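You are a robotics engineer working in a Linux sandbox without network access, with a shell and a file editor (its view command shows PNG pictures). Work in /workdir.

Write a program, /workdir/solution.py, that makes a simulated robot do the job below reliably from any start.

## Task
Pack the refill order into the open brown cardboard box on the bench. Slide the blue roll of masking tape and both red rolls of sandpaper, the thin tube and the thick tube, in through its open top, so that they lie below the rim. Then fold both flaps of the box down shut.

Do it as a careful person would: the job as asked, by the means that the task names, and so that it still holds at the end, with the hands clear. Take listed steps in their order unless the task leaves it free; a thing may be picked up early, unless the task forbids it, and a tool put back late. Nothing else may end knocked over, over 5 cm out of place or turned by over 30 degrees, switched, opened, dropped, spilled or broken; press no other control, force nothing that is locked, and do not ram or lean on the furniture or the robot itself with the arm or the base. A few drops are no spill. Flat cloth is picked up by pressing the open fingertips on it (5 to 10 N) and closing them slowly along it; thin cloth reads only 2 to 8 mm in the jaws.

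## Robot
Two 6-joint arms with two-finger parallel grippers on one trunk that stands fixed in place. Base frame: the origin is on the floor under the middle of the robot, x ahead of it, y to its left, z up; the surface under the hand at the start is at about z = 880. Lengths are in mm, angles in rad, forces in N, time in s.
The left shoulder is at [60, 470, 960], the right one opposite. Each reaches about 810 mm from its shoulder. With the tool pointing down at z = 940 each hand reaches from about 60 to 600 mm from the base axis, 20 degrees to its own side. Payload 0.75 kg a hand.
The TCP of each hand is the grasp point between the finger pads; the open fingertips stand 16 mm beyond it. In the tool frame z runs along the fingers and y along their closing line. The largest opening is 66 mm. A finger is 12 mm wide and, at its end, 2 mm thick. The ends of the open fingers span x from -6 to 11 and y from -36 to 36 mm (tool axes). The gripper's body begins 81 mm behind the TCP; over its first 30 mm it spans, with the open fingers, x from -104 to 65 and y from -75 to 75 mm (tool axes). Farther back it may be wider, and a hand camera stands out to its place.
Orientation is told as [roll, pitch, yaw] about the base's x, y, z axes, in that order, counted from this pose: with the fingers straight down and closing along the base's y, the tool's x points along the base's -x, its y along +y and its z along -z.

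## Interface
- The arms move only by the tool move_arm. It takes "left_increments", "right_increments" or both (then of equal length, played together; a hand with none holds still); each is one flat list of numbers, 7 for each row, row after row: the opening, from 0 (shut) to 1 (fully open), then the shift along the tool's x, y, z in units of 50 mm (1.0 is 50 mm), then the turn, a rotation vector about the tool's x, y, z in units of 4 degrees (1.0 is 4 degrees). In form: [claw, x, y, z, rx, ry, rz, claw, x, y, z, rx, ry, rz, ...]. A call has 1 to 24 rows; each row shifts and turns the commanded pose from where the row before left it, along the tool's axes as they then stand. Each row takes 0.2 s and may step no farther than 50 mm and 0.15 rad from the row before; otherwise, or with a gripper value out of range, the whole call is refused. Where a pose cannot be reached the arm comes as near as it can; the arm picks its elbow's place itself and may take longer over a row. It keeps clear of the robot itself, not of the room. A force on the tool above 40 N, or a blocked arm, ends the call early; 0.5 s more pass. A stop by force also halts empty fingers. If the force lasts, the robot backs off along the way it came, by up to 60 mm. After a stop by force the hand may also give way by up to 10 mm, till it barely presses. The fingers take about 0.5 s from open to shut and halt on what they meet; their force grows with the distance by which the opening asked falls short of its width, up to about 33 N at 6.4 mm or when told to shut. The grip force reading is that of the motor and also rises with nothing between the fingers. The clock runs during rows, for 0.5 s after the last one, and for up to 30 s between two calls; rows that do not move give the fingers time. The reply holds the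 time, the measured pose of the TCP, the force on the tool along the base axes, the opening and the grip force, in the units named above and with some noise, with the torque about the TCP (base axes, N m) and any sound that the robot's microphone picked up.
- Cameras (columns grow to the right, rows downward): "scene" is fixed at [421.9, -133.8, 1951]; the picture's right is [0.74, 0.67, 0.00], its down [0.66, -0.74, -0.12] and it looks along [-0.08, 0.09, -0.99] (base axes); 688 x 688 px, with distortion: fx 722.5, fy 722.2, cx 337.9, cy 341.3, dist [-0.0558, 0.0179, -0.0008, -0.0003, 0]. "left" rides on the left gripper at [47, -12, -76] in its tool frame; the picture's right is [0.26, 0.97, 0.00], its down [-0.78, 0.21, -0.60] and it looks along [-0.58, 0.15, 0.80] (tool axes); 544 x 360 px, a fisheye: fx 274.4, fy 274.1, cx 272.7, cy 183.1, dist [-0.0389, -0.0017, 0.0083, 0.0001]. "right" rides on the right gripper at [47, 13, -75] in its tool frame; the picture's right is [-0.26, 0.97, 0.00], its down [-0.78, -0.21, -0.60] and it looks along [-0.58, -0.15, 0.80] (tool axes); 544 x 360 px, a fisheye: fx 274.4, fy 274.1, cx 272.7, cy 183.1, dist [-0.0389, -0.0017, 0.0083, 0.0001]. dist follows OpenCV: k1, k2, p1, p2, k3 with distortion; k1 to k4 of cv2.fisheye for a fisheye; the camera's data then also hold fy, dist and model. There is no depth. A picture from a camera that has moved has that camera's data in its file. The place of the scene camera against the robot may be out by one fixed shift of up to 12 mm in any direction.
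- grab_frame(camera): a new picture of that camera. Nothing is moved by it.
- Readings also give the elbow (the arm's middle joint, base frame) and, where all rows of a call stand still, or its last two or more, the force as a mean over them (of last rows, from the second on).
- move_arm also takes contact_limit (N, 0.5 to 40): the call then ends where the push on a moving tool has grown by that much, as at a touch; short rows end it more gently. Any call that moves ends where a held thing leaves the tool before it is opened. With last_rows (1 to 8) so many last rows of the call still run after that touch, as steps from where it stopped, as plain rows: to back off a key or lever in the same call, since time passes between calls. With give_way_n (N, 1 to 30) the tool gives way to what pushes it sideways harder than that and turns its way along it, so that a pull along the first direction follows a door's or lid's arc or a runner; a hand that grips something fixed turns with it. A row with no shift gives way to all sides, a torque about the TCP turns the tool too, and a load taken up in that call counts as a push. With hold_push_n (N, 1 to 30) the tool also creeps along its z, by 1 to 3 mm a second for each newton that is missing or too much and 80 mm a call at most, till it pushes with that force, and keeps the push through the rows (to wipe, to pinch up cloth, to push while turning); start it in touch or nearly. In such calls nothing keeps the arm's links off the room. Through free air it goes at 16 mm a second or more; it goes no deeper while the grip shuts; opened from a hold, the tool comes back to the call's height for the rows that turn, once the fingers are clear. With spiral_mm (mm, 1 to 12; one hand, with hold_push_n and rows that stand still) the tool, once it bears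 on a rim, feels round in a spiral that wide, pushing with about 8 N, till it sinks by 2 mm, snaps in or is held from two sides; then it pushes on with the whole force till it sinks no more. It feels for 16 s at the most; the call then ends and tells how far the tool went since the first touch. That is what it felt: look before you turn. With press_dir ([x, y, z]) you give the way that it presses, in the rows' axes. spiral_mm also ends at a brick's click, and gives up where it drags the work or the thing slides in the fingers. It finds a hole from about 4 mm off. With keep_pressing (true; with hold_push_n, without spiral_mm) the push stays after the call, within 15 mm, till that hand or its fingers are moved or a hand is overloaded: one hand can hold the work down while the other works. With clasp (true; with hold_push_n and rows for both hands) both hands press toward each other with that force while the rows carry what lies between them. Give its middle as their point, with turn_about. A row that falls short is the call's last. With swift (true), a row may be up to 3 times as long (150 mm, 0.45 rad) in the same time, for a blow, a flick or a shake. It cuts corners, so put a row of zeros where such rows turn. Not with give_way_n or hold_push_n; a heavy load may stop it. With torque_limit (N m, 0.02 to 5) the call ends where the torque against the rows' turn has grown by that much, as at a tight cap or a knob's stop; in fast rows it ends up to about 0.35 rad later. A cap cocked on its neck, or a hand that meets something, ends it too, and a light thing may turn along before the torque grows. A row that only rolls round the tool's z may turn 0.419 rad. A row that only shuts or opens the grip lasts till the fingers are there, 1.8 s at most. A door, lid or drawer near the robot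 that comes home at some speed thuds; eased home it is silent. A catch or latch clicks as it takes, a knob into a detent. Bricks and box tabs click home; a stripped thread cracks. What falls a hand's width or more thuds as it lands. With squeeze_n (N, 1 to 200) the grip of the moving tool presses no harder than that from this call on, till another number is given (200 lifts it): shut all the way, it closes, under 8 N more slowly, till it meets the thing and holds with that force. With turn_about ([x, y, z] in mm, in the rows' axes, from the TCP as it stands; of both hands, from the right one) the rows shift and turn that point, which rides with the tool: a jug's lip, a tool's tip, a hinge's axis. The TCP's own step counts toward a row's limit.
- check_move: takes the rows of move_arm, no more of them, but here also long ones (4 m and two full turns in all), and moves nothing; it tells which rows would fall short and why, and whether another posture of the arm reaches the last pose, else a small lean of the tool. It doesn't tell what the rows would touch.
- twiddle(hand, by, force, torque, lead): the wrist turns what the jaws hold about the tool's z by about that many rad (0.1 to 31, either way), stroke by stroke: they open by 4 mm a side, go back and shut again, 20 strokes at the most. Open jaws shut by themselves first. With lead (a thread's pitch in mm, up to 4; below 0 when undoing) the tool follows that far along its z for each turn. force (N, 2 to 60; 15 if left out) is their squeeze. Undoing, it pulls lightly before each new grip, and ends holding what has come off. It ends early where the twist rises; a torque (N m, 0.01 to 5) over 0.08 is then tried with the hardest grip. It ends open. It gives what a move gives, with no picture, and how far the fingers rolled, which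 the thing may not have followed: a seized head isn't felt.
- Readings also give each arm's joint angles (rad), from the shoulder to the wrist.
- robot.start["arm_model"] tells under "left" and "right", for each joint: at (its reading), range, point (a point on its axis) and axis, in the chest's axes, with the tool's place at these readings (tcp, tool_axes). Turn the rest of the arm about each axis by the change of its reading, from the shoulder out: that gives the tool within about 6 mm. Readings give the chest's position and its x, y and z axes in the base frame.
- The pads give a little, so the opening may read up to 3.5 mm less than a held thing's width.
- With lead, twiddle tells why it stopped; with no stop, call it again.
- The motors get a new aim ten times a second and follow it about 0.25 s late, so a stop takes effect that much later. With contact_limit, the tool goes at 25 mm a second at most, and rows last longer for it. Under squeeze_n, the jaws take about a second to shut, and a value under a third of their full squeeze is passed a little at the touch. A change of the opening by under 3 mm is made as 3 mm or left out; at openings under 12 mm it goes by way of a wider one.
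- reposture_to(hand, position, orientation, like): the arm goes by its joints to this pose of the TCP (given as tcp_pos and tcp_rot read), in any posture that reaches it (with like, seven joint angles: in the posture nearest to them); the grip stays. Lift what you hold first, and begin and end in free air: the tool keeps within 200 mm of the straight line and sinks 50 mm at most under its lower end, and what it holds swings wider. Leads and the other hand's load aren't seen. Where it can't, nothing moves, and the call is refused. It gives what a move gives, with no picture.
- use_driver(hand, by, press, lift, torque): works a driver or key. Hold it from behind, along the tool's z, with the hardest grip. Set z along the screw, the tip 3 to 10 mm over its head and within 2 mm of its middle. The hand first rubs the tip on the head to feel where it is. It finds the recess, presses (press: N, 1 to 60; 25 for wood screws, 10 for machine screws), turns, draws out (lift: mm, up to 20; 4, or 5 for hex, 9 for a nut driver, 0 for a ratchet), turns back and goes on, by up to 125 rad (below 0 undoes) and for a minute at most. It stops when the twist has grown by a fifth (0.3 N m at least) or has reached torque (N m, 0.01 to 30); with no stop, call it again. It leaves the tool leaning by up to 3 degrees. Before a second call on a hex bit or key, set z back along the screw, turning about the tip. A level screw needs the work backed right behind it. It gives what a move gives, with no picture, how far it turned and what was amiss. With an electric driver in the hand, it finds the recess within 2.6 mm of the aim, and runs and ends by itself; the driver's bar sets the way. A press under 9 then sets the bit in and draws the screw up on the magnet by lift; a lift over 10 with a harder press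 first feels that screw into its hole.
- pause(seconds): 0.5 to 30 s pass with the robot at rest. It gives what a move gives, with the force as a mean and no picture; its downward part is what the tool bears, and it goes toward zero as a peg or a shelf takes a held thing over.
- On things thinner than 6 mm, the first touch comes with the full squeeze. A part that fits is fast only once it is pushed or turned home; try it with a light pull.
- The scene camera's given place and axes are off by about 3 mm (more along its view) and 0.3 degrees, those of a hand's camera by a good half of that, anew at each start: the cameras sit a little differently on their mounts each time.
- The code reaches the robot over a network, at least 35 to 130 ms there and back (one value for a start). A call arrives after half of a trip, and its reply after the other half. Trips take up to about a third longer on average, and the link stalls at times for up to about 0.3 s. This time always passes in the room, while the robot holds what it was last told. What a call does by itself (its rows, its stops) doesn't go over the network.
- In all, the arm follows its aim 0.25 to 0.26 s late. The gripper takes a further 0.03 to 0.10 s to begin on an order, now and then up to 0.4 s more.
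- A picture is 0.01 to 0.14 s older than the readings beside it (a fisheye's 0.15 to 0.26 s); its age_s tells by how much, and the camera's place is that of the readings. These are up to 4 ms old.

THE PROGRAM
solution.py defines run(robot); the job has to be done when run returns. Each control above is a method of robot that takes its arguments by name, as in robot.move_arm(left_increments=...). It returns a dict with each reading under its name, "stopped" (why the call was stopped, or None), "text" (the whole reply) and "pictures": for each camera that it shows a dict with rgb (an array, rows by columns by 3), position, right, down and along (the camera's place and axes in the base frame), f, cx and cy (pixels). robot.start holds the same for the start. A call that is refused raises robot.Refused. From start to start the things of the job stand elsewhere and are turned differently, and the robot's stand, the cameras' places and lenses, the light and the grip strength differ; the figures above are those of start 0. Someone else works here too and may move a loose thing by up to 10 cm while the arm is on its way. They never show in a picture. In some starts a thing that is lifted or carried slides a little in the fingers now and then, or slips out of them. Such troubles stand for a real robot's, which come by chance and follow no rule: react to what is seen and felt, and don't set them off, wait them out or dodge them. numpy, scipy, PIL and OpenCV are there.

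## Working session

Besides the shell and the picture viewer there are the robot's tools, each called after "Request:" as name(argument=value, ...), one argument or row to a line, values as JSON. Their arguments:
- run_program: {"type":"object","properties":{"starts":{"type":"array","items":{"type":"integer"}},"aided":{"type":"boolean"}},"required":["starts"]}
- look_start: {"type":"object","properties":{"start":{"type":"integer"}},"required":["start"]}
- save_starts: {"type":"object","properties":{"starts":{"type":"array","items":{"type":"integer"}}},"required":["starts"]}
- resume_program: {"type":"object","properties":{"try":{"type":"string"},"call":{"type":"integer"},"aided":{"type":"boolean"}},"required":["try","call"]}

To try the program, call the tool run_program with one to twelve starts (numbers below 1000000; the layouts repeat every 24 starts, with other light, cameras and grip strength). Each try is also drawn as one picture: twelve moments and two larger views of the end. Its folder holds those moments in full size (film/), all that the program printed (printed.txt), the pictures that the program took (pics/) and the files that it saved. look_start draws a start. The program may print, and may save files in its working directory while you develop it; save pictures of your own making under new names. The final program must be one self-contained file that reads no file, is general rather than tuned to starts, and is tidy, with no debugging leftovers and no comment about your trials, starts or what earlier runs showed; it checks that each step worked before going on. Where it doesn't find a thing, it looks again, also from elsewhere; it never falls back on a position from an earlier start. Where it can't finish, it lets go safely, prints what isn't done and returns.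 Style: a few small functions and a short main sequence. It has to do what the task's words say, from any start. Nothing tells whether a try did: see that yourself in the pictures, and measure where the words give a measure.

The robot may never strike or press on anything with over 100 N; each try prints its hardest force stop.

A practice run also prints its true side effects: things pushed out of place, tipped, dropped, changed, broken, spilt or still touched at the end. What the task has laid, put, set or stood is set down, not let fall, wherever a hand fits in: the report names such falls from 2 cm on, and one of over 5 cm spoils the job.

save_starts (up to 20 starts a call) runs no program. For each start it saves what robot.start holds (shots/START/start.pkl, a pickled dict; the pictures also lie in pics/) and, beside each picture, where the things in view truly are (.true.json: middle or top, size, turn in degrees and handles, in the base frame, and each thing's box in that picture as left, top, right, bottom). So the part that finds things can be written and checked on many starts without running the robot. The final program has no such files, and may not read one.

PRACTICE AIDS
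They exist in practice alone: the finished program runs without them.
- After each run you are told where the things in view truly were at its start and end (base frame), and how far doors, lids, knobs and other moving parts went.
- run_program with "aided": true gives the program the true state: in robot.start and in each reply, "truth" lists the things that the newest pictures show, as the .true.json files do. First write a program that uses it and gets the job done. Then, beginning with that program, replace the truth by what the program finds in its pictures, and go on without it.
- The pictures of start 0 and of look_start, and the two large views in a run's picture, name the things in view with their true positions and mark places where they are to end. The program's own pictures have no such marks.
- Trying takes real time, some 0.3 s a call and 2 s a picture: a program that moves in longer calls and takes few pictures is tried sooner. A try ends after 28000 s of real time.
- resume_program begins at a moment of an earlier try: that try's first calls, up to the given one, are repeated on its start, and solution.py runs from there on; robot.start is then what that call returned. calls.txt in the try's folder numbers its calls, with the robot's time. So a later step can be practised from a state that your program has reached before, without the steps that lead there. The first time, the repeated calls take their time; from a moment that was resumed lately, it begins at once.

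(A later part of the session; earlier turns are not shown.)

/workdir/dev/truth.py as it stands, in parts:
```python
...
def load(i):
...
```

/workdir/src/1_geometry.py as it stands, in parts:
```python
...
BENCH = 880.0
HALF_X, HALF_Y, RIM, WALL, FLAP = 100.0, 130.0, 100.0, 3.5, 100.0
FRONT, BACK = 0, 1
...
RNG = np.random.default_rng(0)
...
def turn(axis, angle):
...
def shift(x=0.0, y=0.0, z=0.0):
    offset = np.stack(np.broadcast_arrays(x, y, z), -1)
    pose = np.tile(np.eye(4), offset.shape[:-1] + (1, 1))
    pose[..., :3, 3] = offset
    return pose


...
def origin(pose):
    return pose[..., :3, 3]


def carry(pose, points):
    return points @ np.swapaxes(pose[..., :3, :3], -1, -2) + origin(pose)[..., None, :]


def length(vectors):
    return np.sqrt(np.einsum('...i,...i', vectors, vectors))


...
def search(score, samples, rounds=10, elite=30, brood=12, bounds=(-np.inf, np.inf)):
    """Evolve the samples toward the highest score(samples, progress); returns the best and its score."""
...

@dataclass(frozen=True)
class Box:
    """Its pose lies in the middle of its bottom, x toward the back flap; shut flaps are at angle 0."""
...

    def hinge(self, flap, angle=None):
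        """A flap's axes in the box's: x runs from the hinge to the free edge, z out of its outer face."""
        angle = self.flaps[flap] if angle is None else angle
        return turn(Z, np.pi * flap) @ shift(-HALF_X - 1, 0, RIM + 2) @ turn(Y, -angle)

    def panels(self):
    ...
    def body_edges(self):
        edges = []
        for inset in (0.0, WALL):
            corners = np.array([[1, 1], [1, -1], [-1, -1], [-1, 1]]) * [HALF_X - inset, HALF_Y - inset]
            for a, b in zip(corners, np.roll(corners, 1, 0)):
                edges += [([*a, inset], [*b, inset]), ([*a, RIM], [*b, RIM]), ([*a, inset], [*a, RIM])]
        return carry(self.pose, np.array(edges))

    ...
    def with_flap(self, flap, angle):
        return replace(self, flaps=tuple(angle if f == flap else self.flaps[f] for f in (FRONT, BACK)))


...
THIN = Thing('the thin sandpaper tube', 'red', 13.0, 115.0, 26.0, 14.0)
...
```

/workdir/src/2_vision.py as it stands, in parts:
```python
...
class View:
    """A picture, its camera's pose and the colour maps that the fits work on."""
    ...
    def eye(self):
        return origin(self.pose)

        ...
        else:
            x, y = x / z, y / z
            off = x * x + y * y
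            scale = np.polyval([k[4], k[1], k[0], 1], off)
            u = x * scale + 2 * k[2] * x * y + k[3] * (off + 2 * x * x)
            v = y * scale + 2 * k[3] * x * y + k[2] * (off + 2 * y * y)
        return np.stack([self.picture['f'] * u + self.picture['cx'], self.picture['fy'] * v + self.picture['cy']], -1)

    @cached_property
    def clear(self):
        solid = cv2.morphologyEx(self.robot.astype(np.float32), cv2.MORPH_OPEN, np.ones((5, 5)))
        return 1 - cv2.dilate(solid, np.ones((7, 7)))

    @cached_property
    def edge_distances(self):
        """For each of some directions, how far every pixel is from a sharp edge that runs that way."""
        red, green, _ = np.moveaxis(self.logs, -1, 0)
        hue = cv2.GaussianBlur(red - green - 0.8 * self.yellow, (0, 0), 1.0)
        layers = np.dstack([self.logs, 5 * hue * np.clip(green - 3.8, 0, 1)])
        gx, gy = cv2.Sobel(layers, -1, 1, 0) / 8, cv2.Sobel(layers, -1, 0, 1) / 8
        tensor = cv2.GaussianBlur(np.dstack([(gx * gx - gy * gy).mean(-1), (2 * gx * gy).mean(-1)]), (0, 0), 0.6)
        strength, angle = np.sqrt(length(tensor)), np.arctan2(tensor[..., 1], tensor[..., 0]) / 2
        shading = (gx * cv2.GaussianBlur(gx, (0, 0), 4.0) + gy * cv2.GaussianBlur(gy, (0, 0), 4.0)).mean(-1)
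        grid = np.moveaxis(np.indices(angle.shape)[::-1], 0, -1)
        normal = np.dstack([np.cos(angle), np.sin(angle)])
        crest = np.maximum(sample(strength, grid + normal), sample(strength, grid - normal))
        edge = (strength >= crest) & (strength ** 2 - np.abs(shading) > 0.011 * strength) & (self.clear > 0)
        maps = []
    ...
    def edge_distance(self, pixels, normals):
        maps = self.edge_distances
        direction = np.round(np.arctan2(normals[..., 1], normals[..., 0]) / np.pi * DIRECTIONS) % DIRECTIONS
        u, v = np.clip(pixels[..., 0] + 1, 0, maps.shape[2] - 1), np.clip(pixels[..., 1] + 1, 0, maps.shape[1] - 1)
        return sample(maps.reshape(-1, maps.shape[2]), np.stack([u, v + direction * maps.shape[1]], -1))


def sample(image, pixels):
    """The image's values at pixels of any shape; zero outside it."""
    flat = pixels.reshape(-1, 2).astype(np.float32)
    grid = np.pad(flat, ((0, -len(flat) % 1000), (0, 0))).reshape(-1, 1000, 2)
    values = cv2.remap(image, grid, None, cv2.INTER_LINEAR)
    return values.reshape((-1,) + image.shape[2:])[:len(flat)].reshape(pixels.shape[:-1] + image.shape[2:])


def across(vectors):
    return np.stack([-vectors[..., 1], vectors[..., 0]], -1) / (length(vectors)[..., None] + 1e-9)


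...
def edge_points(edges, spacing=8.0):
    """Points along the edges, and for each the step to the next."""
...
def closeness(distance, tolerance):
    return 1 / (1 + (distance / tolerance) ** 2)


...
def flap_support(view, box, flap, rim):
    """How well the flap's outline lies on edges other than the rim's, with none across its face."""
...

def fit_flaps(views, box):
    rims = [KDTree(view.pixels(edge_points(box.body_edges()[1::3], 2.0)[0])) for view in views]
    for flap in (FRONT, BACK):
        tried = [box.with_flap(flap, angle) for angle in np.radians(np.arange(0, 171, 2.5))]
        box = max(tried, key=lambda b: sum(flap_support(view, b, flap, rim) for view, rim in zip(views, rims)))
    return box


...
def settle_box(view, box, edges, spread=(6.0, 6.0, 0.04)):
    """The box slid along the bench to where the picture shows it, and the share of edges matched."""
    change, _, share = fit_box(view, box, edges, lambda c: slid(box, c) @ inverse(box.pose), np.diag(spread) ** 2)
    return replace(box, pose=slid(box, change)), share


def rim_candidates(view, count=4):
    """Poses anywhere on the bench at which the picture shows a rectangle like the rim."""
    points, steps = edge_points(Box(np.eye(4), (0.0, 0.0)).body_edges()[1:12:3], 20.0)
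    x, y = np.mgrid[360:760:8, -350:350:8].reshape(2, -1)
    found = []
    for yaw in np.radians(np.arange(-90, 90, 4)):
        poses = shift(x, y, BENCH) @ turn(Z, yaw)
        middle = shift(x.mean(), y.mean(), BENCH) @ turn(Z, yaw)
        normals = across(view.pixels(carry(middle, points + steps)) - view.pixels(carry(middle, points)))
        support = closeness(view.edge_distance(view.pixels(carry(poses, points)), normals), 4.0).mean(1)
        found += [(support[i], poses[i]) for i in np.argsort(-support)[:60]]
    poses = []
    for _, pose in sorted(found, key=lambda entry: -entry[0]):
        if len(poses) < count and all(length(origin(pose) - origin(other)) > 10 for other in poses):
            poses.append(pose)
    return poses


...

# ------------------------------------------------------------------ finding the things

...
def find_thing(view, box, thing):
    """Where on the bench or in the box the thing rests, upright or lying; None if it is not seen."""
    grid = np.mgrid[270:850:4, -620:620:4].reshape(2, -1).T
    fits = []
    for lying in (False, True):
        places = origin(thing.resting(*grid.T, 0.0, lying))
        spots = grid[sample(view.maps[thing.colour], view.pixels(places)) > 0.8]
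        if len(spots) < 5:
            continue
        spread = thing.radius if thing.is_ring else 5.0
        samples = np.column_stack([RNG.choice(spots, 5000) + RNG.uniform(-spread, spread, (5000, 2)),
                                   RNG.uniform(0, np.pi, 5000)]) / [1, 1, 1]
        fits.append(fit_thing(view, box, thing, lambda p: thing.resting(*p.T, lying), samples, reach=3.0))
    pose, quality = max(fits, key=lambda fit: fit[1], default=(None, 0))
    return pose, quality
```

```bash
cd /workdir; cat dev/t9.py dev/t7.py dev/t8.py dev/truth.py dev/t2.py dev/t3.py; cat dev/fit.py; cat dev/e2.py
```

```text
import sys,time,pickle,glob
exec(open('src/1_geometry.py').read()+open('src/2_vision.py').read()); exec(open('dev/truth.py').read())
ims=[]
for i in map(int,sys.argv[1:]):
    s,t=load(i)
    v=View(s['pictures']['scene'])
    c=v.pixels(t['box'][None]+[0,0,80])[0].astype(int)
    M=np.array([[.9,0,160-.9*c[0]],[0,.9,160-.9*c[1]]])
    im=cv2.warpAffine(v.picture['rgb'][:,:,::-1],M,(320,320),flags=cv2.INTER_CUBIC)
    r,g,b=np.moveaxis(v.logs,-1,0)
    hue=cv2.GaussianBlur(r-g-0.45*(g-b)+0.05*g,(0,0),1.0)
    grid=np.mgrid[330:800:6,-450:450:6,880:881].reshape(3,-1).T
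    px=v.pixels(grid); w=sample(v.warm,px); h=sample(hue,px); ref=np.median(h[w>0.35])
    f=cv2.warpAffine(hue-ref,M,(320,320)); f=cv2.applyColorMap(np.clip(f*900+100,0,255).astype(np.uint8),cv2.COLORMAP_TURBO)
    ims.append(np.vstack([im,f]))
cv2.imwrite('dev/z.png',np.vstack([np.hstack(ims[:5]),np.hstack(ims[5:])]))
import sys,time,pickle,glob
exec(open('src/1_geometry.py').read()+open('src/2_vision.py').read()); exec(open('dev/truth.py').read())
for i in map(int,sys.argv[1:]):
    s,t=load(i); t0=time.time()
    v=View(s['pictures']['scene']); box,share=find_box(v); t1=time.time()
    e=origin(box.pose)-t['box']
    out=f"{i} box {e[:2].round(1)} yaw {np.degrees(np.arctan2(box.pose[1,0],box.pose[0,0])):.1f} fl {np.degrees(box.flaps).round()} sh {share:.2f} |"
    worst=0;minq=1
    for th,n in zip(THINGS,('masking tape','thin','thick')):
        p,q=find_thing(v,box,th)
        worst=max(worst,length(origin(p)-t[n]['centre']-e));minq=min(minq,q)
        out+=f" {(origin(p)-t[n]['centre']-e).round().astype(int)} {q:.2f}"
    if len(sys.argv)<8 or abs(box.flaps[0]-2)>.06 or abs(box.flaps[1]-1.536)>.06 or worst>5.5 or minq<.62 or share<.55: print(out,'%.1f %.1f'%(t1-t0,time.time()-t1))
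import sys,time,pickle,glob
exec(open('src/1_geometry.py').read()+open('src/2_vision.py').read()); exec(open('dev/truth.py').read())
ims=[]
for i in map(int,sys.argv[1:]):
    s,t=load(i)
    v=View(s['pictures']['scene']); box,share=find_box(v)
    c=v.pixels(t['box'][None]+[0,0,80])[0].astype(int)
    M=np.array([[1.4,0,245-1.4*c[0]],[0,1.4,245-1.4*c[1]]])
    im=cv2.warpAffine(v.picture['rgb'][:,:,::-1],M,(490,490),flags=cv2.INTER_CUBIC)
    f=cv2.warpAffine((v.edge_distances.min(0)[1:-1,1:-1]<.5).astype(np.float32),M,(490,490)); f=cv2.cvtColor(np.clip(f*255,0,255).astype(np.uint8),cv2.COLOR_GRAY2BGR)
    for u in v.pixels(seen_edge_points(v,box,box.edges())[0]):
        cv2.circle(f,tuple((M@[*u,1]).round().astype(int).tolist()),1,(0,0,255),-1)
    ims.append(np.vstack([im,f]))
cv2.imwrite('dev/z.png',np.hstack(ims))
import json
def load(i):
    s=pickle.load(open(f'/workdir/shots/{i}/start.pkl','rb')); th={}
    for c in ['scene','left','right']:
        for t in json.load(open(f'/workdir/shots/{i}/pics/000_{c}.true.json'))['things']:
            n=t['name']
            if n=='sanding sleeve': n=['thin','thick'][int(t['size'][0])//33]
            th.setdefault(n,t)
    f=th['packing box front flap']['pivot']
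    th['box']=np.array([f[0]+101,f[1],880.])
    return s,th
exec(open('dev/base.py').read()); exec(open('dev/kin.py').read())
s=pickle.load(open('shots/0/start.pkl','rb'))
for h in ('left','right'):
    q=joints(s,h); p,R,e,w=fk(h,q); p0,R0=pose_of(s,h); print(p-p0,np.degrees(rvec(R@R0.T)),ik(h,p0,R0)[0]-q)
rng=np.random.default_rng(0)
def score(h,c,X,rad,Lmax):
    x,y,psi,th,lam,s,roll,dz=X.T
    T=RZ(psi)
    R=T@RX(lam)@RY(-th)@DOWN@RZ(np.round(roll)*np.pi)
    ctr=np.stack([c[0]+x,c[1]+y,884+rad+dz],-1)
    p=ctr-s[:,None]*T[...,0]
    q,L=ik(h,p,R)
    B=hand_balls(h,2*rad+12)
    P=p[:,None]+B[:,:3]@np.swapaxes(R,-1,-2)
    d=(box_dist(P,c)-B[:,3]).min(1)
    _,_,e,w=fk(h,q)
    A=w[:,None]+(e-w)[:,None]*np.linspace(0.1,1,10)[:,None]
    d=np.minimum(d,(box_dist(A,c)-40).min(1))
    ends=ctr[:,None]+np.array([-57,57])[:,None]*T[:,None,:,0]
    din=np.minimum(96-np.abs(ends[...,0]-c[0])-rad*np.abs(np.sin(psi))[:,None],126-np.abs(ends[...,1]-c[1])-rad*np.abs(np.cos(psi))[:,None]).min(1)
    d=np.minimum(d,din)
    return np.minimum(d,30)-2*np.maximum(L-Lmax,0)-np.maximum(884-(P[...,2]-B[:,3]).min(1)-6,0),q,L
def best(h,c,rad,Lmax=598,dz=0,lam=.6,th=(-.9,.9)):
    lo=np.array([-80,-110,-np.pi,th[0],-lam,-42,0,dz]); hi=np.array([80,110,np.pi,th[1],lam,42,1,dz])
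    X=rng.uniform(lo,hi,(6000,8))
    for it in range(12):
        sc,q,L=score(h,c,X,rad,Lmax); o=np.argsort(-sc)[:60]; E=X[o]; top=(sc[o[0]],X[o[0]],q[o[0]],L[o[0]])
        X=np.clip(np.vstack([E,np.repeat(E,15,0)+rng.normal(size=(900,8))*(hi-lo)*0.08*0.78**it]),lo,hi)
    x=top[1]
    print(h,c,'rad',rad,'dz',dz,'clear %.1f'%top[0],'xy',x[:2].round(),'psi,th,lam',np.degrees(x[2:5]).round(),'s %.0f'%x[5],'roll',round(x[6]),'q',top[2].round(2),'L %.0f'%top[3])
for c in [(470,120),(470,70),(520,20),(470,20),(470,-30)]:
    for rad in (13,20):
        for dz in (0,12):
            best('right',c,rad,dz=dz)
import sys
for f in 'base kin cam fit'.split(): exec(open(f'dev/{f}.py').read())
L=pickle.load(open(sys.argv[1]+'/log.pkl','rb'))
box=np.array([t for t in L[0][1]['truth'] if t['name']=='packing box'][0]['centre']); box[2]=880
ims=[];D=[]
for t,r in L:
    if 'right_tcp_pos' in r: last=r
    if t=='look cal':
        h,c=list(r['pictures'].items())[0]; p,R=pose_of(last,h)
        x,s,n,uv=fit_hand(c,box,(115,88),p)
        print(h[0],np.degrees(joints(last,h)).round(),'dp',x[:3].round(1),'dr',np.degrees(x[3:]).round(1),'tool',np.degrees(R.T@x[3:]).round(1),'s %.0f/%.0f'%(s,n))
        D.append((h,joints(last,h),x,s,last[h+'_ft_force']))
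        im=c['rgb'][:,:,::-1].copy()
        for u in uv: cv2.circle(im,(int(round(u[0])),int(round(u[1]))),1,(0,255,0),-1)
        ims.append(im)
pickle.dump(D,open(sys.argv[1]+'/cal.pkl','wb'))
ims=ims[0:13:2][:6]+ims[13::2][:6]
cv2.imwrite('dev/z.png',np.vstack([np.hstack(ims[i:i+3]) for i in range(0,12,3)]))
HX, HY, HZ, WALL, FLAP = 100., 130., 100., 4., 100.
def flap_frame(side, angle):
    a = np.radians(angle)
    return np.array([side * (HX + 1), 0, HZ + 2]), np.array([[-side * np.cos(a), 0, np.sin(a)], [0, 1, 0], [side * np.sin(a), 0, np.cos(a)]]).T
def box_slabs(angles):
    I, O = np.eye(3), np.zeros(3)
    S = [(O, I, [-HX, -HY, 0], [HX, HY, WALL]), (O, I, [-HX, -HY, 0], [WALL - HX, HY, HZ]), (O, I, [HX - WALL, -HY, 0], [HX, HY, HZ]),
         (O, I, [-HX, -HY, 0], [HX, WALL - HY, HZ]), (O, I, [-HX, HY - WALL, 0], [HX, HY, HZ])]
    return S + [(*flap_frame(s, a), [0, -HY, -1.5], [FLAP, HY, 1.5]) for s, a in zip((-1, 1), angles)]
def box_edges(angles, step=8):
    E = []
    for inset, z0 in ((0, 0), (WALL, WALL)):
        C = np.array([[1, 1], [1, -1], [-1, -1], [-1, 1]]) * [HX - inset, HY - inset]
        for a, b in zip(C, np.roll(C, 1, 0)):
            E += [([*a, z0], [*b, z0]), ([*a, HZ], [*b, HZ]), ([*a, z0], [*a, HZ])]
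    for s, ang in zip((-1, 1), angles):
        o, A = flap_frame(s, ang)
        C = o + np.array([[0, -HY, 0], [FLAP, -HY, 0], [FLAP, HY, 0], [0, HY, 0]]) @ A.T
        E += list(zip(C, C[1:]))
    P, T = [], []
    for a, b in np.array(E, float):
        L = np.linalg.norm(b - a); n = int(L / step)
        P.append(a + (b - a) * ((np.arange(n) + .5) / n)[:, None]); T.append(np.tile((b - a) / L, (n, 1)))
    return np.vstack(P), np.vstack(T)
def hidden(P, eye, slabs, skin=2.5):
    D = eye - P; L = np.linalg.norm(D, axis=-1); D = D / L[..., None]
    out = np.zeros(P.shape[:-1], bool)
    for o, A, lo, hi in slabs:
        p, d = (P - o) @ A, D @ A
        d = np.where(np.abs(d) < 1e-9, 1e-9, d)
        t0, t1 = (np.array(lo) + .3 - p) / d, (np.array(hi) - .3 - p) / d
        a, b = np.minimum(t0, t1).max(-1), np.maximum(t0, t1).min(-1)
        out |= (b > a) & (a > 0) & (a < L)
    return out
def edge_field(rgb, blur, valid=None):
    im = cv2.GaussianBlur(np.log(rgb.astype(np.float32) + 12), (0, 0), 1.0)
    gx, gy = cv2.Sobel(im, -1, 1, 0) / 8, cv2.Sobel(im, -1, 0, 1) / 8
    xx, xy, yy = (gx * gx).mean(-1), (gx * gy).mean(-1), (gy * gy).mean(-1)
    m = np.sqrt(xx + yy)
    peak = cv2.dilate(m, np.ones((5, 5)))
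    w = 1 / (peak**2 + 0.02**2)
    if valid is not None: w = w * valid
    F = np.dstack([(xx - yy) * w, 2 * xy * w])
    return [cv2.GaussianBlur(F, (0, 0), b) * np.sqrt(1 + b * b) for b in blur]
def edge_score(field, uv, duv):
    f = cv2.remap(field, uv[..., 0].astype(np.float32), uv[..., 1].astype(np.float32), cv2.INTER_LINEAR)
    n = (duv**2).sum(-1) + 1e-9
    return (f[..., 0] * (duv[..., 1]**2 - duv[..., 0]**2) - 2 * f[..., 1] * duv[..., 0] * duv[..., 1]) / n
def fit_hand(c, box, angles, tcp, seed=0):
    rng = np.random.default_rng(seed)
    P, T = box_edges(angles)
    vis = ~hidden(P, c['position'] - box, box_slabs(angles))
    P, T = P[vis] + box, T[vis]
    g = cv2.GaussianBlur(c['rgb'].astype(np.float32), (0, 0), 1.5)
    dark = (g.max(-1) - g.min(-1) < 14) & (g.max(-1) < 80)
    valid = 1 - cv2.dilate(dark.astype(np.float32), np.ones((7, 7)))
    blur = [6, 4, 4, 2.5, 2.5, 1.5, 1.5, 1, 1, .7, .7, .7]
    F = edge_field(c['rgb'], blur, valid)
    sd = np.array([8, 8, 8, .04, .04, .04])
    X = rng.normal(size=(3000, 6)) * sd
    uv = project(c, P); h, w = valid.shape
    near = (np.abs(uv - [w / 2, h / 2]) < [w / 2 + 30, h / 2 + 30]).all(1); P, T = P[near], T[near]
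    duv = project(c, P + T) - project(c, P)
    wt = np.minimum(np.linalg.norm(duv, axis=1) * 8 / 10, 1.5)
    for f, b in zip(F, blur):
        R = Rot.from_rotvec(X[:, 3:]).as_matrix()
        uv = project(c, (P - tcp - X[:, None, :3]) @ R + tcp)
        s = edge_score(f, uv, duv) @ wt - 0.3 * ((X / sd)**2).sum(1)
        o = np.argsort(-s)[:40]; E = X[o]
        X = np.vstack([E, np.repeat(E, 15, 0) + rng.multivariate_normal(np.zeros(6), 0.5 * np.cov(E.T) + np.diag((sd * b / 25)**2), 600)])
    x = E[0]
    return x, s[o[0]], wt.sum(), project(c, (P - tcp - x[:3]) @ rotv(x[3:]) + tcp)
def run(robot):
    b = Bot2(robot)
    c = np.array(thing(robot.start, 'packing box')['centre']); c[2] = 0
    for h, s in (('right', 1), ('left', -1)):
        o = 'left' if h == 'right' else 'right'
        b.goj(o, [300, 470 * s, 1160], tool(0, 0))
        for p, R in [([-60, -100, 1150], (30, 10, 0)), ([-40, -40, 1120], (50, 30, 0)), ([0, 0, 1100], (50, 42, 0)), ([0, 0, 1030], (50, 42, 0)), ([0, 0, 970], (50, 42, 0)), ([0, 0, 1100], (50, 42, 0)),
                     ([0, -20, 1110], (70, 45, 25)), ([0, -20, 1110], (70, 45, -25)), ([-30, -60, 1120], (50, 30, 80)), ([-30, -60, 1120], (50, 30, -80)), ([0, -230, 1060], (90, 0, 0)), ([0, -230, 1030], (90, 30, 0)), ([0, -260, 1060], (90, 60, 0))]:
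            b.goj(h, c + np.array(p) * [1, s, 1], tool(R[0] * s, R[1], R[2] * s))
            b.look(h, 'cal')
        b.goj(h, c + [-60, -230 * s, 1150], tool(30 * s, 10))
    b.goj('left', [300, 470, 1160], tool(0, 0))
    h = 'right'
    b.grip(h, 0)
    R = tool(60, 25)
    def arc(side, a, off=12, rad=70):
        a = np.radians(a)
        u = rad * np.cos(a) - off * np.sin(a); w = rad * np.sin(a) + off * np.cos(a)
        return c + [side * (101 - u), -80, 982 + w] - 14 * R[:, 2]
    def flaps():
        r = b.look('scene'); print('flaps', [(t['name'], t.get('now'), t.get('centre')) for t in r['truth'] if 'box' in t['name']])
    b.goj(h, arc(-1, 140) + [0, 0, 110], R)
    b.follow(h, [(arc(-1, 140), R)])
    b.follow(h, [(arc(-1, a), R) for a in range(130, 59, -10)]); flaps()
    b.follow(h, [(arc(-1, 110), R)]); flaps()
    b.follow(h, [(arc(-1, a), R) for a in range(100, 19, -10)]); flaps()
    b.follow(h, [(arc(-1, 70), R)]); flaps()
    b.follow(h, [(arc(-1, a), R) for a in range(60, 9, -10)] + [(arc(-1, 0, 0), R)]); flaps()
    b.follow(h, [(arc(-1, 0, -10), R)], contact_limit=10); flaps()
    b.follow(h, [(arc(-1, 0, 130), R)]); flaps()
    robot.pause(seconds=10); flaps()
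    b.save()
```

View /workdir/dev/z.png

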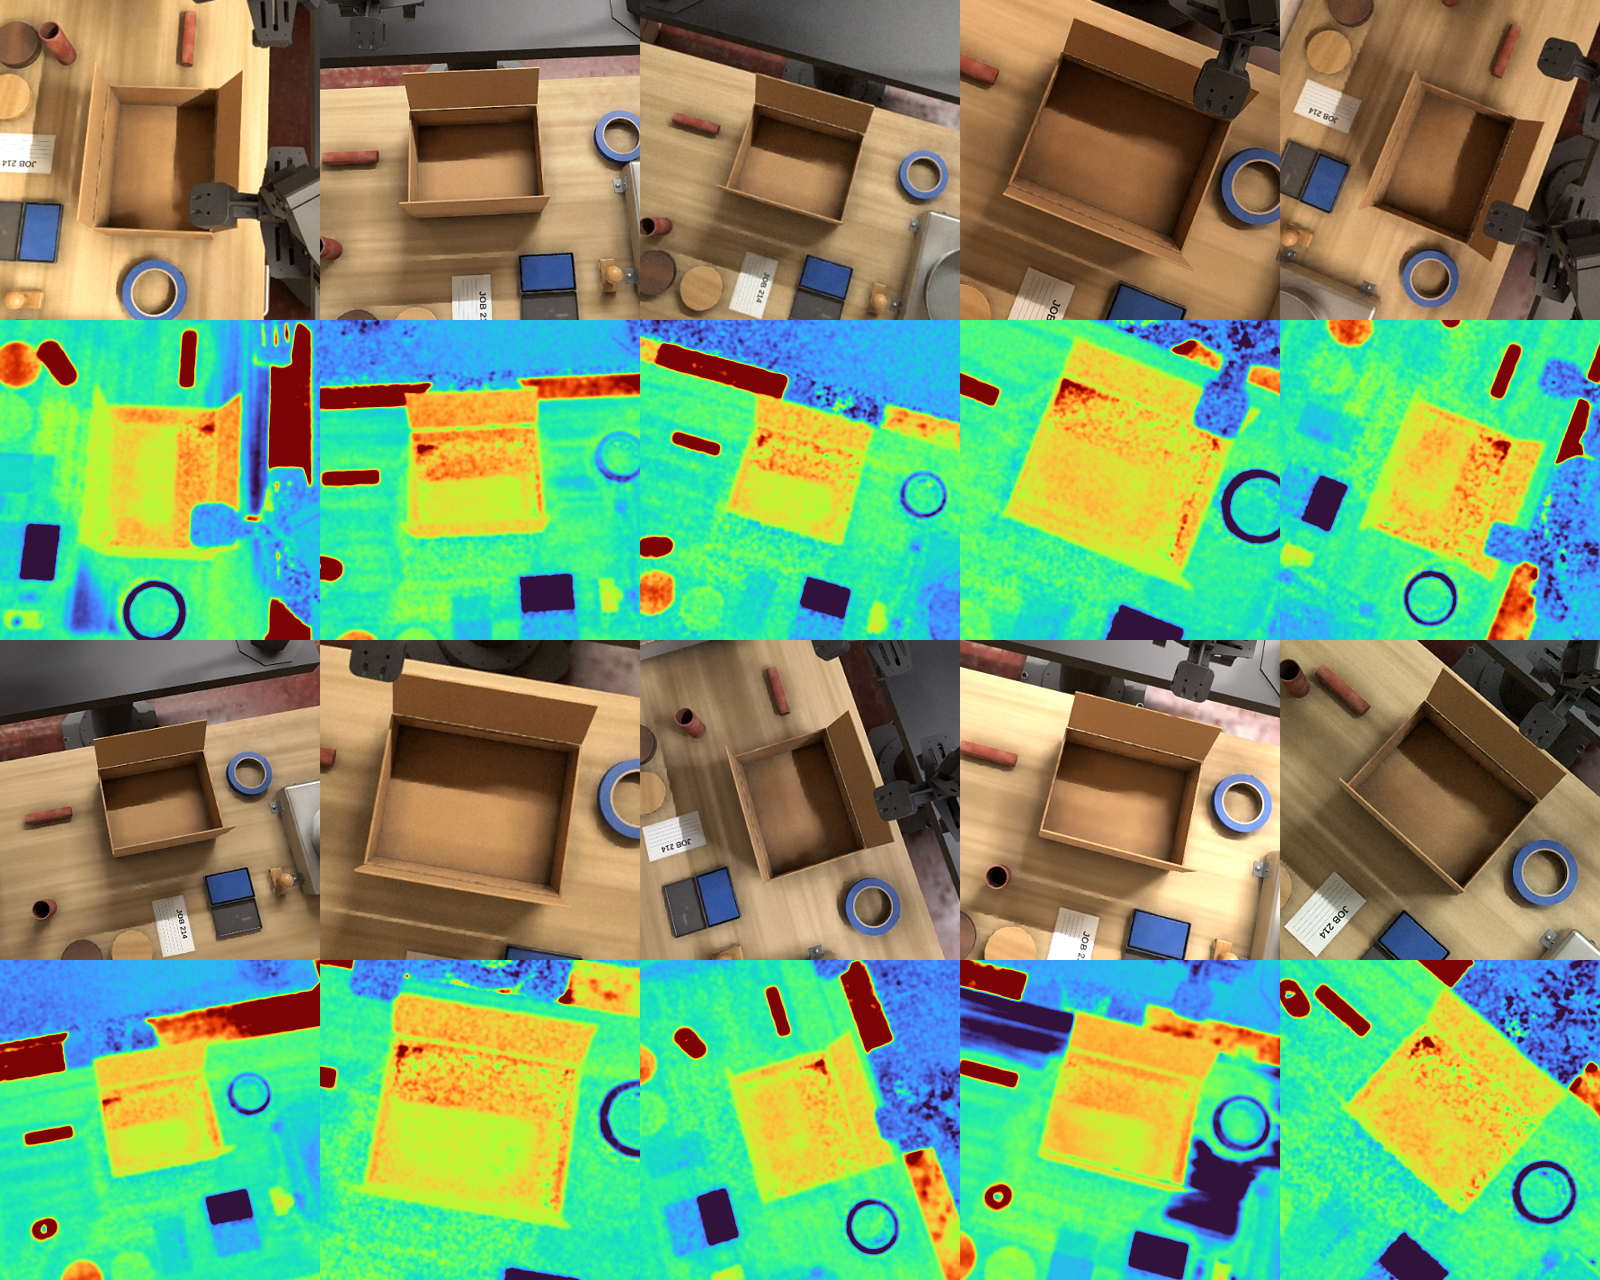

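```bash
cd /workdir; python3 - <<'EOF'
import re
s=open('src/2_vision.py').read()
s=s.replace('''    @cached_property
    def edge_distances(self):''','''    @cached_property
    def cardboard(self):
        """From 1 where the colour is a little redder than the bench's wood to -1 where it is not."""
        red, green, _ = np.moveaxis(self.logs, -1, 0)
        hue = cv2.GaussianBlur(red - 0.95 * green - 0.45 * self.yellow, (0, 0), 1.0)
        bench = self.pixels(np.mgrid[330:800:6, -450:450:6, BENCH:BENCH + 1].reshape(3, -1).T)
        hue -= np.median(sample(hue, bench)[sample(self.warm, bench) > 0.35])
        telling = self.clear * (hue < 0.17) * (self.maps['blue'] < 0.5)
        return np.clip((hue - 0.027) / 0.015, -1, 1) * telling

    @cached_property
    def edge_distances(self):''')
a=s.index('def rim_candidates'); b=s.index('# ------------------------------------------------------------------ finding the things')
s=s[:a]+'''def cover(view, poses, flaps):
    """For many poses and flap angles, the area of cardboard in the box's silhouette less that of others."""
    corners = np.array([[1, 1, 0], [1, -1, 0], [-1, -1, 0], [-1, 1, 0]]) * [HALF_X, HALF_Y, 0]
    flap = corners * [FLAP / HALF_X / 2, 1, 0] + [FLAP / 2, 0, 0]
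    parts = [carry(poses, np.vstack([corners, corners + [0, 0, RIM]]))]
    parts += [carry(poses @ hinge(f, flaps[:, f]), flap) for f in (FRONT, BACK)]
    parts = [np.round(view.pixels(part) * 8).astype(np.int32) for part in parts]
    areas = []
    for outlines in zip(*parts):
        low, high = np.clip(np.percentile(np.vstack(outlines), [0, 100], 0) // 8 + [[0], [2]], 0, None).astype(int)
        window = view.cardboard[low[1]:high[1], low[0]:high[0]]
        mask = np.zeros(window.shape, np.uint8)
        for points in outlines:
            cv2.fillConvexPoly(mask, cv2.convexHull(points - np.int32(8 * low)), 1, shift=3)
        areas.append(np.sum(window * mask))
    return np.array(areas)


def find_box(view):
    """The box that fits the scene picture best, and the share of its edges matched."""
    rim, steps = edge_points(Box(np.eye(4), (0.0, 0.0)).body_edges()[1:12:3], 10.0)

    def placed(parameters):
        return shift(parameters[..., 0], parameters[..., 1], BENCH) @ turn(Z, parameters[..., 2])

    def score(parameters, progress):
        poses, flaps = placed(parameters), parameters[:, 3:]
        pixels = view.pixels(carry(poses, rim))
        normals = across(view.pixels(carry(poses, rim + steps)) - pixels)
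        edges = closeness(view.edge_distance(pixels, normals), 6 * 0.25 ** progress).sum(1)
        return cover(view, poses, flaps) / 20 + edges

    low, high = [330, -350, -np.pi / 2, 0, 0], [780, 350, np.pi / 2, 2.8, 2.8]
    best, _ = search(score, RNG.uniform(low, high, (1500, 5)), rounds=16, elite=25, brood=10, bounds=(low, high))
    box = Box(placed(best), tuple(best[3:]))
    for _ in range(2):
        box = fit_flaps([view], box, scene=True)
        box, share = settle_box(view, box, box.edges(), (4.0, 4.0, 0.02))
    return box, share


'''+s[b:]
s=s.replace('''def fit_flaps(views, box):
    rims = [KDTree(view.pixels(edge_points(box.body_edges()[1::3], 2.0)[0])) for view in views]
    for flap in (FRONT, BACK):
        tried = [box.with_flap(flap, angle) for angle in np.radians(np.arange(0, 171, 2.5))]
        box = max(tried, key=lambda b: sum(flap_support(view, b, flap, rim) for view, rim in zip(views, rims)))
    return box
''','''def fit_flaps(views, box, scene=False):
    rims = [KDTree(view.pixels(edge_points(box.body_edges()[1::3], 2.0)[0])) for view in views]
    for flap in (FRONT, BACK):
        tried = [box.with_flap(flap, angle) for angle in np.radians(np.arange(0, 171, 2.5))]
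        support = np.array([sum(flap_support(view, b, flap, rim) for view, rim in zip(views, rims)) for b in tried])
        if scene:
            support += cover(views[0], box.pose + np.zeros((len(tried), 1, 1)), np.array([b.flaps for b in tried])) / 20
        box = tried[np.argmax(support)]
    return box
''').replace(" / [1, 1, 1]","")
open('src/2_vision.py','w').write(s)
s=open('src/1_geometry.py').read()
s=s.replace('''    def hinge(self, flap, angle=None):
        """A flap's axes in the box's: x runs from the hinge to the free edge, z out of its outer face."""
        angle = self.flaps[flap] if angle is None else angle
        return turn(Z, np.pi * flap) @ shift(-HALF_X - 1, 0, RIM + 2) @ turn(Y, -angle)
''','''    def hinge(self, flap):
        return hinge(flap, self.flaps[flap])
''').replace('''@dataclass(frozen=True)
class Box:''','''def hinge(flap, angle):
    """A flap's axes in the box's: x runs from the hinge to the free edge, z out of its outer face."""
    return turn(Z, np.pi * flap) @ shift(-HALF_X - 1, 0, RIM + 2) @ turn(Y, -angle)


@dataclass(frozen=True)
class Box:''')
open('src/1_geometry.py','w').write(s)
EOF
cat > dev/t10.py <<'EOF'
import sys,time,pickle,glob
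exec(open('src/1_geometry.py').read()+open('src/2_vision.py').read()); exec(open('dev/truth.py').read())
for i in map(int,sys.argv[1:]):
    s,t=load(i); t0=time.time()
    v=View(s['pictures']['scene']); box,share=find_box(v); t1=time.time()
    e=origin(box.pose)-t['box']
    p,q=find_thing(v,box,THIN); r=origin(p)-t['thin']['centre']
    print(f"{i} box {e[:2].round(1)} rel {(e-r)[:2].round(1)} yaw {np.degrees(np.arctan2(box.pose[1,0],box.pose[0,0])):.1f} fl {np.degrees(box.flaps).round()} sh {share:.2f} t {t1-t0:.1f}",flush=True)
EOF
export OMP_NUM_THREADS=1; python3 dev/t10.py 58 6 75 3 56 19 26 > /tmp/a.txt & python3 dev/t10.py 39 40 59 72 60 74 0 > /tmp/b.txt; wait; cat /tmp/a.txt /tmp/b.txt
```

```text
58 box [-7.8 24.1] rel [-11.   29.1] yaw -90.0 fl [22. 98.] sh 0.28 t 2.7
6 box [ -3.  -10.5] rel [2.4 0.6] yaw -0.4 fl [115.  88.] sh 0.63 t 2.6
75 box [-24.4 -24.3] rel [-28.9 -27.5] yaw 89.0 fl [ 65. 118.] sh 0.37 t 2.8
3 box [5.  5.2] rel [12.5 -2.2] yaw -0.2 fl [123.  75.] sh 0.57 t 2.6
56 box [-31.3 -37.6] rel [-28.6 -30.8] yaw -90.5 fl [110.  90.] sh 0.37 t 3.0
19 box [ 7.5 -7.9] rel [ 0.8 -0.6] yaw 0.2 fl [118.  90.] sh 0.62 t 2.8
26 box [-41.3 -34.6] rel [-29.8 -30.7] yaw -90.0 fl [110.  85.] sh 0.38 t 2.7
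39 box [-78.  -4.] rel [-71.    0.4] yaw -0.1 fl [ 32. 135.] sh 0.55 t 2.8
40 box [-6.5 -0.2] rel [1.4 1.1] yaw 0.1 fl [115.  88.] sh 0.62 t 2.7
59 box [ 3.3 -4.6] rel [ 3.5 -0.7] yaw -0.3 fl [118.  88.] sh 0.69 t 2.7
72 box [ 5.9 -7.7] rel [0.6 2.2] yaw -0.0 fl [123.  78.] sh 0.59 t 2.8
60 box [-5.1  4. ] rel [2.8 2.8] yaw -0.4 fl [115.  88.] sh 0.65 t 2.8
74 box [-23.7  25.2] rel [-30.4  28.1] yaw 90.1 fl [128.  72.] sh 0.40 t 2.9
0 box [-27.   19.3] rel [-32.4  28.4] yaw -89.6 fl [ 78. 123.] sh 0.41 t 2.8
```

```bash
cd /workdir; python3 - <<'EOF'
s=open('src/2_vision.py').read()
a=s.index('def find_box'); b=s.index('# ------------------------------------------------------------------ finding the things')
s=s[:a]+'''def rim_candidates(view, count=6):
    """Poses on the bench at which the picture shows a rectangle like the rim round cardboard."""
    points, steps = edge_points(Box(np.eye(4), (0.0, 0.0)).body_edges()[1:12:3], 20.0)
    spots = np.mgrid[330:780:5, -350:350:5, BENCH:BENCH + 1].reshape(3, -1).T
    filled = sample(cv2.blur(view.cardboard, (81, 81)), view.pixels(spots + [0, 0, RIM]))
    spots = spots[np.argsort(-filled)[:1000]]
    poses = (shift(*spots.T)[:, None] @ turn(Z, np.radians(np.arange(-90, 90, 3)))).reshape(-1, 4, 4)
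    pixels = view.pixels(carry(poses, points))
    normals = across(view.pixels(carry(poses, points + steps)) - pixels)
    inside = sample(view.cardboard, view.pixels(carry(poses, points * [0.93, 0.93, 1])))
    support = np.mean(closeness(view.edge_distance(pixels, normals), 3.0) + inside / 2, 1)
    chosen = []
    for pose in poses[np.argsort(-support)[:500]]:
        if len(chosen) < count and all(length(origin(pose) - origin(other)) > 8 for other in chosen):
            chosen.append(pose)
    return chosen


def find_box(view):
    """The box that fits the scene picture best, and the share of its edges matched."""
    fits = []
    for pose in rim_candidates(view):
        box = Box(pose, (np.pi / 2, np.pi / 2))
        box, _ = settle_box(view, box, box.body_edges()[1::3], (2.0, 2.0, 0.02))
        box = fit_flaps([view], box, scene=True)
        box, share = settle_box(view, box, box.edges(), (2.0, 2.0, 0.02))
        fits.append((cover(view, box.pose[None], np.array([box.flaps]))[0] / 20 + 300 * share, box, share))
    _, box, share = max(fits, key=lambda fit: fit[0])
    return fit_flaps([view], box, scene=True), share


'''+s[b:]
open('src/2_vision.py','w').write(s)
EOF
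export OMP_NUM_THREADS=1; python3 dev/t10.py 58 6 75 3 56 19 26 > /tmp/a.txt & python3 dev/t10.py 39 40 59 72 60 74 0 > /tmp/b.txt; wait; cat /tmp/a.txt /tmp/b.txt
```

```text
58 box [ 2.1 -1.7] rel [-1.1  3. ] yaw 0.3 fl [112.  90.] sh 0.53 t 7.0
6 box [ -3.  -10.4] rel [2.4 0.4] yaw -0.3 fl [115.  88.] sh 0.63 t 6.5
75 box [18.3  1.3] rel [14.3 -1.6] yaw -0.6 fl [123.  70.] sh 0.56 t 6.7
3 box [-1.8  6.5] rel [ 5.7 -0.7] yaw 0.3 fl [118.  85.] sh 0.59 t 7.2
56 box [-3.6 -4.7] rel [-0.8  2.7] yaw 0.4 fl [115.  90.] sh 0.65 t 6.8
19 box [ 7.4 -5.8] rel [0.6 1.5] yaw 0.0 fl [118.  90.] sh 0.62 t 6.6
26 box [-10.3  -5.7] rel [ 1.3 -2.1] yaw 0.3 fl [115.  88.] sh 0.64 t 7.1
39 box [-7.5 -4.3] rel [-0.4 -0.2] yaw 0.0 fl [115.  90.] sh 0.74 t 7.0
40 box [-4.9 -0.2] rel [3.1 1. ] yaw 0.2 fl [118.  88.] sh 0.60 t 6.6
59 box [ 3.5 -4.8] rel [ 3.5 -0.8] yaw -0.3 fl [118.  88.] sh 0.69 t 6.5
72 box [ 6.8 -7.8] rel [1.4 1.6] yaw 0.0 fl [115.  88.] sh 0.63 t 7.2
60 box [-5.1  4.1] rel [2.8 2.2] yaw -0.4 fl [115.  88.] sh 0.66 t 7.0
74 box [ 8.3 -4.8] rel [ 1.3 -1.6] yaw 0.2 fl [115.  88.] sh 0.62 t 6.6
0 box [ 3.6 -9.2] rel [-1.9 -0.1] yaw 1.0 fl [115.  88.] sh 0.65 t 6.8
```

```bash
cd /workdir; export OMP_NUM_THREADS=1; python3 dev/t10.py $(seq 0 39) > /tmp/a.txt & python3 dev/t10.py $(seq 40 79) > /tmp/b.txt; wait; cat /tmp/a.txt /tmp/b.txt | awk '{print}' | cut -c1-100
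```

```text
0 box [ 3.6 -9.2] rel [-1.7  0.1] yaw 1.0 fl [115.  88.] sh 0.65 t 7.1
1 box [-4.6  1.5] rel [0.3 1.8] yaw 0.2 fl [115.  88.] sh 0.64 t 7.1
2 box [-7.  -3.4] rel [0.  1.8] yaw -0.1 fl [115.  92.] sh 0.68 t 6.7
3 box [-1.8  6.5] rel [ 5.7 -0.7] yaw 0.3 fl [118.  85.] sh 0.59 t 6.1
4 box [-2.8  6.5] rel [2.5 0.8] yaw -0.0 fl [115.  88.] sh 0.62 t 6.4
5 box [ -4.7 -10.6] rel [-1.3  0.8] yaw 0.3 fl [112.  90.] sh 0.63 t 6.2
6 box [ -3.  -10.4] rel [ 2.1 -0.1] yaw -0.3 fl [115.  88.] sh 0.63 t 6.2
7 box [-13.4  -5.8] rel [-0.9  0.5] yaw -0.0 fl [115.  90.] sh 0.60 t 6.1
8 box [-2.  -8.5] rel [-2.   2.1] yaw 0.4 fl [115.  90.] sh 0.64 t 6.4
9 box [-6.  -1.2] rel [ 3.6 -2.9] yaw -0.3 fl [115.  88.] sh 0.61 t 6.3
10 box [0.6 5.9] rel [ 1.3 -0.8] yaw 0.1 fl [115.  88.] sh 0.67 t 6.4
11 box [ -0.2 -12. ] rel [ 1.3 -0.2] yaw 0.1 fl [115.  88.] sh 0.62 t 6.8
12 box [-3.1 -9.3] rel [0.6 4.5] yaw -0.1 fl [115.  88.] sh 0.69 t 6.9
13 box [-5.1 -0.1] rel [ 1.4 -0.4] yaw 0.2 fl [115.  88.] sh 0.62 t 6.9
14 box [-2.9 -1. ] rel [ 0.4 -0.8] yaw -0.1 fl [155.  88.] sh 0.63 t 6.3
15 box [ 5.9 -8.7] rel [2.2 3. ] yaw -0.2 fl [115.  88.] sh 0.54 t 7.1
16 box [1.3 9.8] rel [1.3 0.7] yaw 0.0 fl [115.  88.] sh 0.67 t 7.4
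17 box [-4.  -4.7] rel [1.4 1.4] yaw 0.3 fl [115.  88.] sh 0.59 t 6.6
18 box [0.8 1.8] rel [0.4 1.1] yaw 0.1 fl [115.  88.] sh 0.70 t 6.1
19 box [ 7.4 -6. ] rel [0.8 1.2] yaw 0.0 fl [118.  90.] sh 0.62 t 6.4
20 box [ 1.2 -5.9] rel [0.8 3.3] yaw -0.1 fl [115.  88.] sh 0.68 t 7.2
21 box [ 1.9 -5.9] rel [3.2 1.5] yaw 0.3 fl [115.  88.] sh 0.64 t 6.9
22 box [15.7  1.2] rel [ 1.3 -0.5] yaw 0.1 fl [115.  88.] sh 0.64 t 6.8
23 box [10.5  2.7] rel [ 0.1 -3.1] yaw 0.3 fl [115.  88.] sh 0.64 t 6.9
24 box [-12.8   1.4] rel [-0.4  1.1] yaw 0.3 fl [112.  92.] sh 0.72 t 7.0
25 box [-4. -1.] rel [1.3 1.1] yaw -0.3 fl [115.  88.] sh 0.67 t 6.4
26 box [-10.3  -5.7] rel [ 1.2 -1.9] yaw 0.3 fl [115.  88.] sh 0.64 t 7.4
27 box [ 6.3 -3.1] rel [0.3 0.5] yaw -0.0 fl [118.  88.] sh 0.68 t 6.6
28 box [-6.  -2.1] rel [-1.1  0.8] yaw 0.1 fl [115.  90.] sh 0.64 t 7.4
29 box [0.7 6.4] rel [-1.4  1.3] yaw -0.1 fl [115.  98.] sh 0.59 t 7.2
30 box [-12.8   2.6] rel [-1.5  1.3] yaw 0.1 fl [112.  90.] sh 0.65 t 7.2
31 box [-2.3  2.2] rel [-0.1  0.7] yaw -0.3 fl [150.  88.] sh 0.64 t 6.8
32 box [ 5.8 -9.1] rel [0.8 0.6] yaw -0.0 fl [115.  88.] sh 0.62 t 6.8
33 box [2.6 2.4] rel [0.2 0.5] yaw 0.2 fl [115.  88.] sh 0.67 t 6.7
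34 box [-5.8 -3.6] rel [ 2.2 -0.1] yaw 0.0 fl [115.  88.] sh 0.67 t 5.1
35 box [-1.5 -0.2] rel [-0.2  0.3] yaw 0.1 fl [118.  92.] sh 0.71 t 5.1
36 box [19.9 -7.4] rel [ 0.5 -0.9] yaw 0.0 fl [115.  88.] sh 0.65 t 5.0
37 box [10.6  3.2] rel [ 0.6 -2.2] yaw 0.1 fl [115.  88.] sh 0.57 t 5.7
38 box [-5.1  5.9] rel [2.3 0.4] yaw -0.4 fl [115.  88.] sh 0.54 t 5.5
39 box [-7.5 -4.4] rel [-0.2  1. ] yaw 0.0 fl [115.  90.] sh 0.74 t 5.3
40 box [-4.8 -0.2] rel [3.  0.9] yaw 0.2 fl [118.  88.] sh 0.60 t 7.1
41 box [-5.1 -1.2] rel [3.  0.1] yaw 0.2 fl [115.  88.] sh 0.66 t 7.1
42 box [7.2 7.6] rel [ 2.5 -0. ] yaw -0.1 fl [115.  88.] sh 0.63 t 7.4
43 box [-2.6  1.7] rel [ 2.  -0.7] yaw 0.2 fl [115.  88.] sh 0.65 t 6.4
44 box [-5.1 -9.8] rel [ 0.2 -1.3] yaw -0.3 fl [115.  88.] sh 0.61 t 6.3
45 box [12.2  2.8] rel [2.  0.5] yaw -0.0 fl [115.  88.] sh 0.69 t 5.9
46 box [ 5.5 -1.4] rel [-0.2  0.9] yaw -0.4 fl [112.  92.] sh 0.72 t 6.3
47 box [ 5.9 -1.7] rel [ 1.8 -1.1] yaw 0.1 fl [115.  88.] sh 0.65 t 6.8
48 box [-8.8  4.5] rel [0.7 0.5] yaw -0.1 fl [115.  92.] sh 0.68 t 6.7
49 box [2.6 2.8] rel [0.4 0.3] yaw 0.3 fl [152.  88.] sh 0.64 t 6.3
50 box [-1.7 -3. ] rel [ 0.3 -0.3] yaw 0.2 fl [115.  92.] sh 0.73 t 6.0
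51 box [ 8.2 -9.7] rel [-0.1  3.5] yaw 0.1 fl [115.  88.] sh 0.59 t 6.4
52 box [-9.2  4. ] rel [-1.7  0.1] yaw 0.5 fl [115.  88.] sh 0.62 t 5.9
53 box [-2.9 -9.4] rel [-0.4  0.5] yaw -0.0 fl [115.  90.] sh 0.63 t 6.4
54 box [2.9 2.4] rel [-0.9 -1.5] yaw -0.2 fl [115.  88.] sh 0.69 t 6.7
55 box [2.7 9. ] rel [ 1.3 -1.4] yaw 0.2 fl [152.  88.] sh 0.59 t 6.7
56 box [-3.6 -4.7] rel [-0.9  2.4] yaw 0.4 fl [115.  90.] sh 0.65 t 6.8
57 box [10.6 -4.8] rel [2.3 1.1] yaw -0.1 fl [115.  88.] sh 0.67 t 7.1
58 box [ 2.1 -1.6] rel [-1.   3.4] yaw 0.3 fl [112.  90.] sh 0.53 t 6.9
59 box [ 3.5 -4.8] rel [ 3.6 -1.4] yaw -0.3 fl [118.  88.] sh 0.69 t 6.3
60 box [-5.1  4.1] rel [2.8 2.3] yaw -0.4 fl [115.  88.] sh 0.66 t 7.1
61 box [4.6 5.8] rel [3.6 2.5] yaw -0.3 fl [115.  88.] sh 0.72 t 7.0
62 box [ 2.7 -7.5] rel [ 2.1 -0.6] yaw 0.1 fl [115.  88.] sh 0.66 t 6.6
63 box [-9.4 -0.3] rel [ 1.1 -0.2] yaw 0.4 fl [115.  88.] sh 0.69 t 6.9
64 box [12.1  4.7] rel [-0.7  0.3] yaw 0.4 fl [115.  82.] sh 0.69 t 7.1
65 box [2.9 9. ] rel [ 1.6 -0.7] yaw -0.1 fl [115.  88.] sh 0.68 t 6.9
66 box [8.8 5.5] rel [ 0.6 -2. ] yaw 0.3 fl [115.  88.] sh 0.66 t 7.5
67 box [-1.2 -1.1] rel [-0.   3.1] yaw 0.1 fl [115.  88.] sh 0.59 t 6.1
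68 box [7.1 6. ] rel [-1.3  1.4] yaw 0.2 fl [115.  92.] sh 0.72 t 7.4
69 box [8.7 4.5] rel [ 2.2 -1.1] yaw 0.1 fl [115.  85.] sh 0.67 t 7.2
70 box [11.3 -2.1] rel [2.7 0.4] yaw -0.1 fl [115.  88.] sh 0.62 t 7.0
71 box [4.6 1.3] rel [2.7 0.6] yaw -0.1 fl [115.  88.] sh 0.69 t 7.3
72 box [ 6.8 -7.8] rel [1.4 1.9] yaw 0.0 fl [115.  88.] sh 0.63 t 6.6
73 box [10.4 11.1] rel [13.4 -0.3] yaw -0.6 fl [123.  75.] sh 0.58 t 6.4
74 box [ 8.3 -4.8] rel [ 1.3 -1.8] yaw 0.2 fl [115.  88.] sh 0.62 t 5.3
75 box [18.4  1.3] rel [14.  -1.6] yaw -0.5 fl [123.  70.] sh 0.56 t 5.0
76 box [6.2 4.8] rel [ 1.5 -0.1] yaw 0.2 fl [118.  88.] sh 0.64 t 4.8
77 box [-2.1  5.5] rel [-1.4  0.1] yaw 0.2 fl [112.  90.] sh 0.65 t 5.8
78 box [6.8 6.1] rel [3.3 1.1] yaw -0.6 fl [118.  88.] sh 0.62 t 5.6
79 box [ 4.2 -0.4] rel [-0.2 -1.7] yaw -0.3 fl [115.  88.] sh 0.68 t 5.2
```

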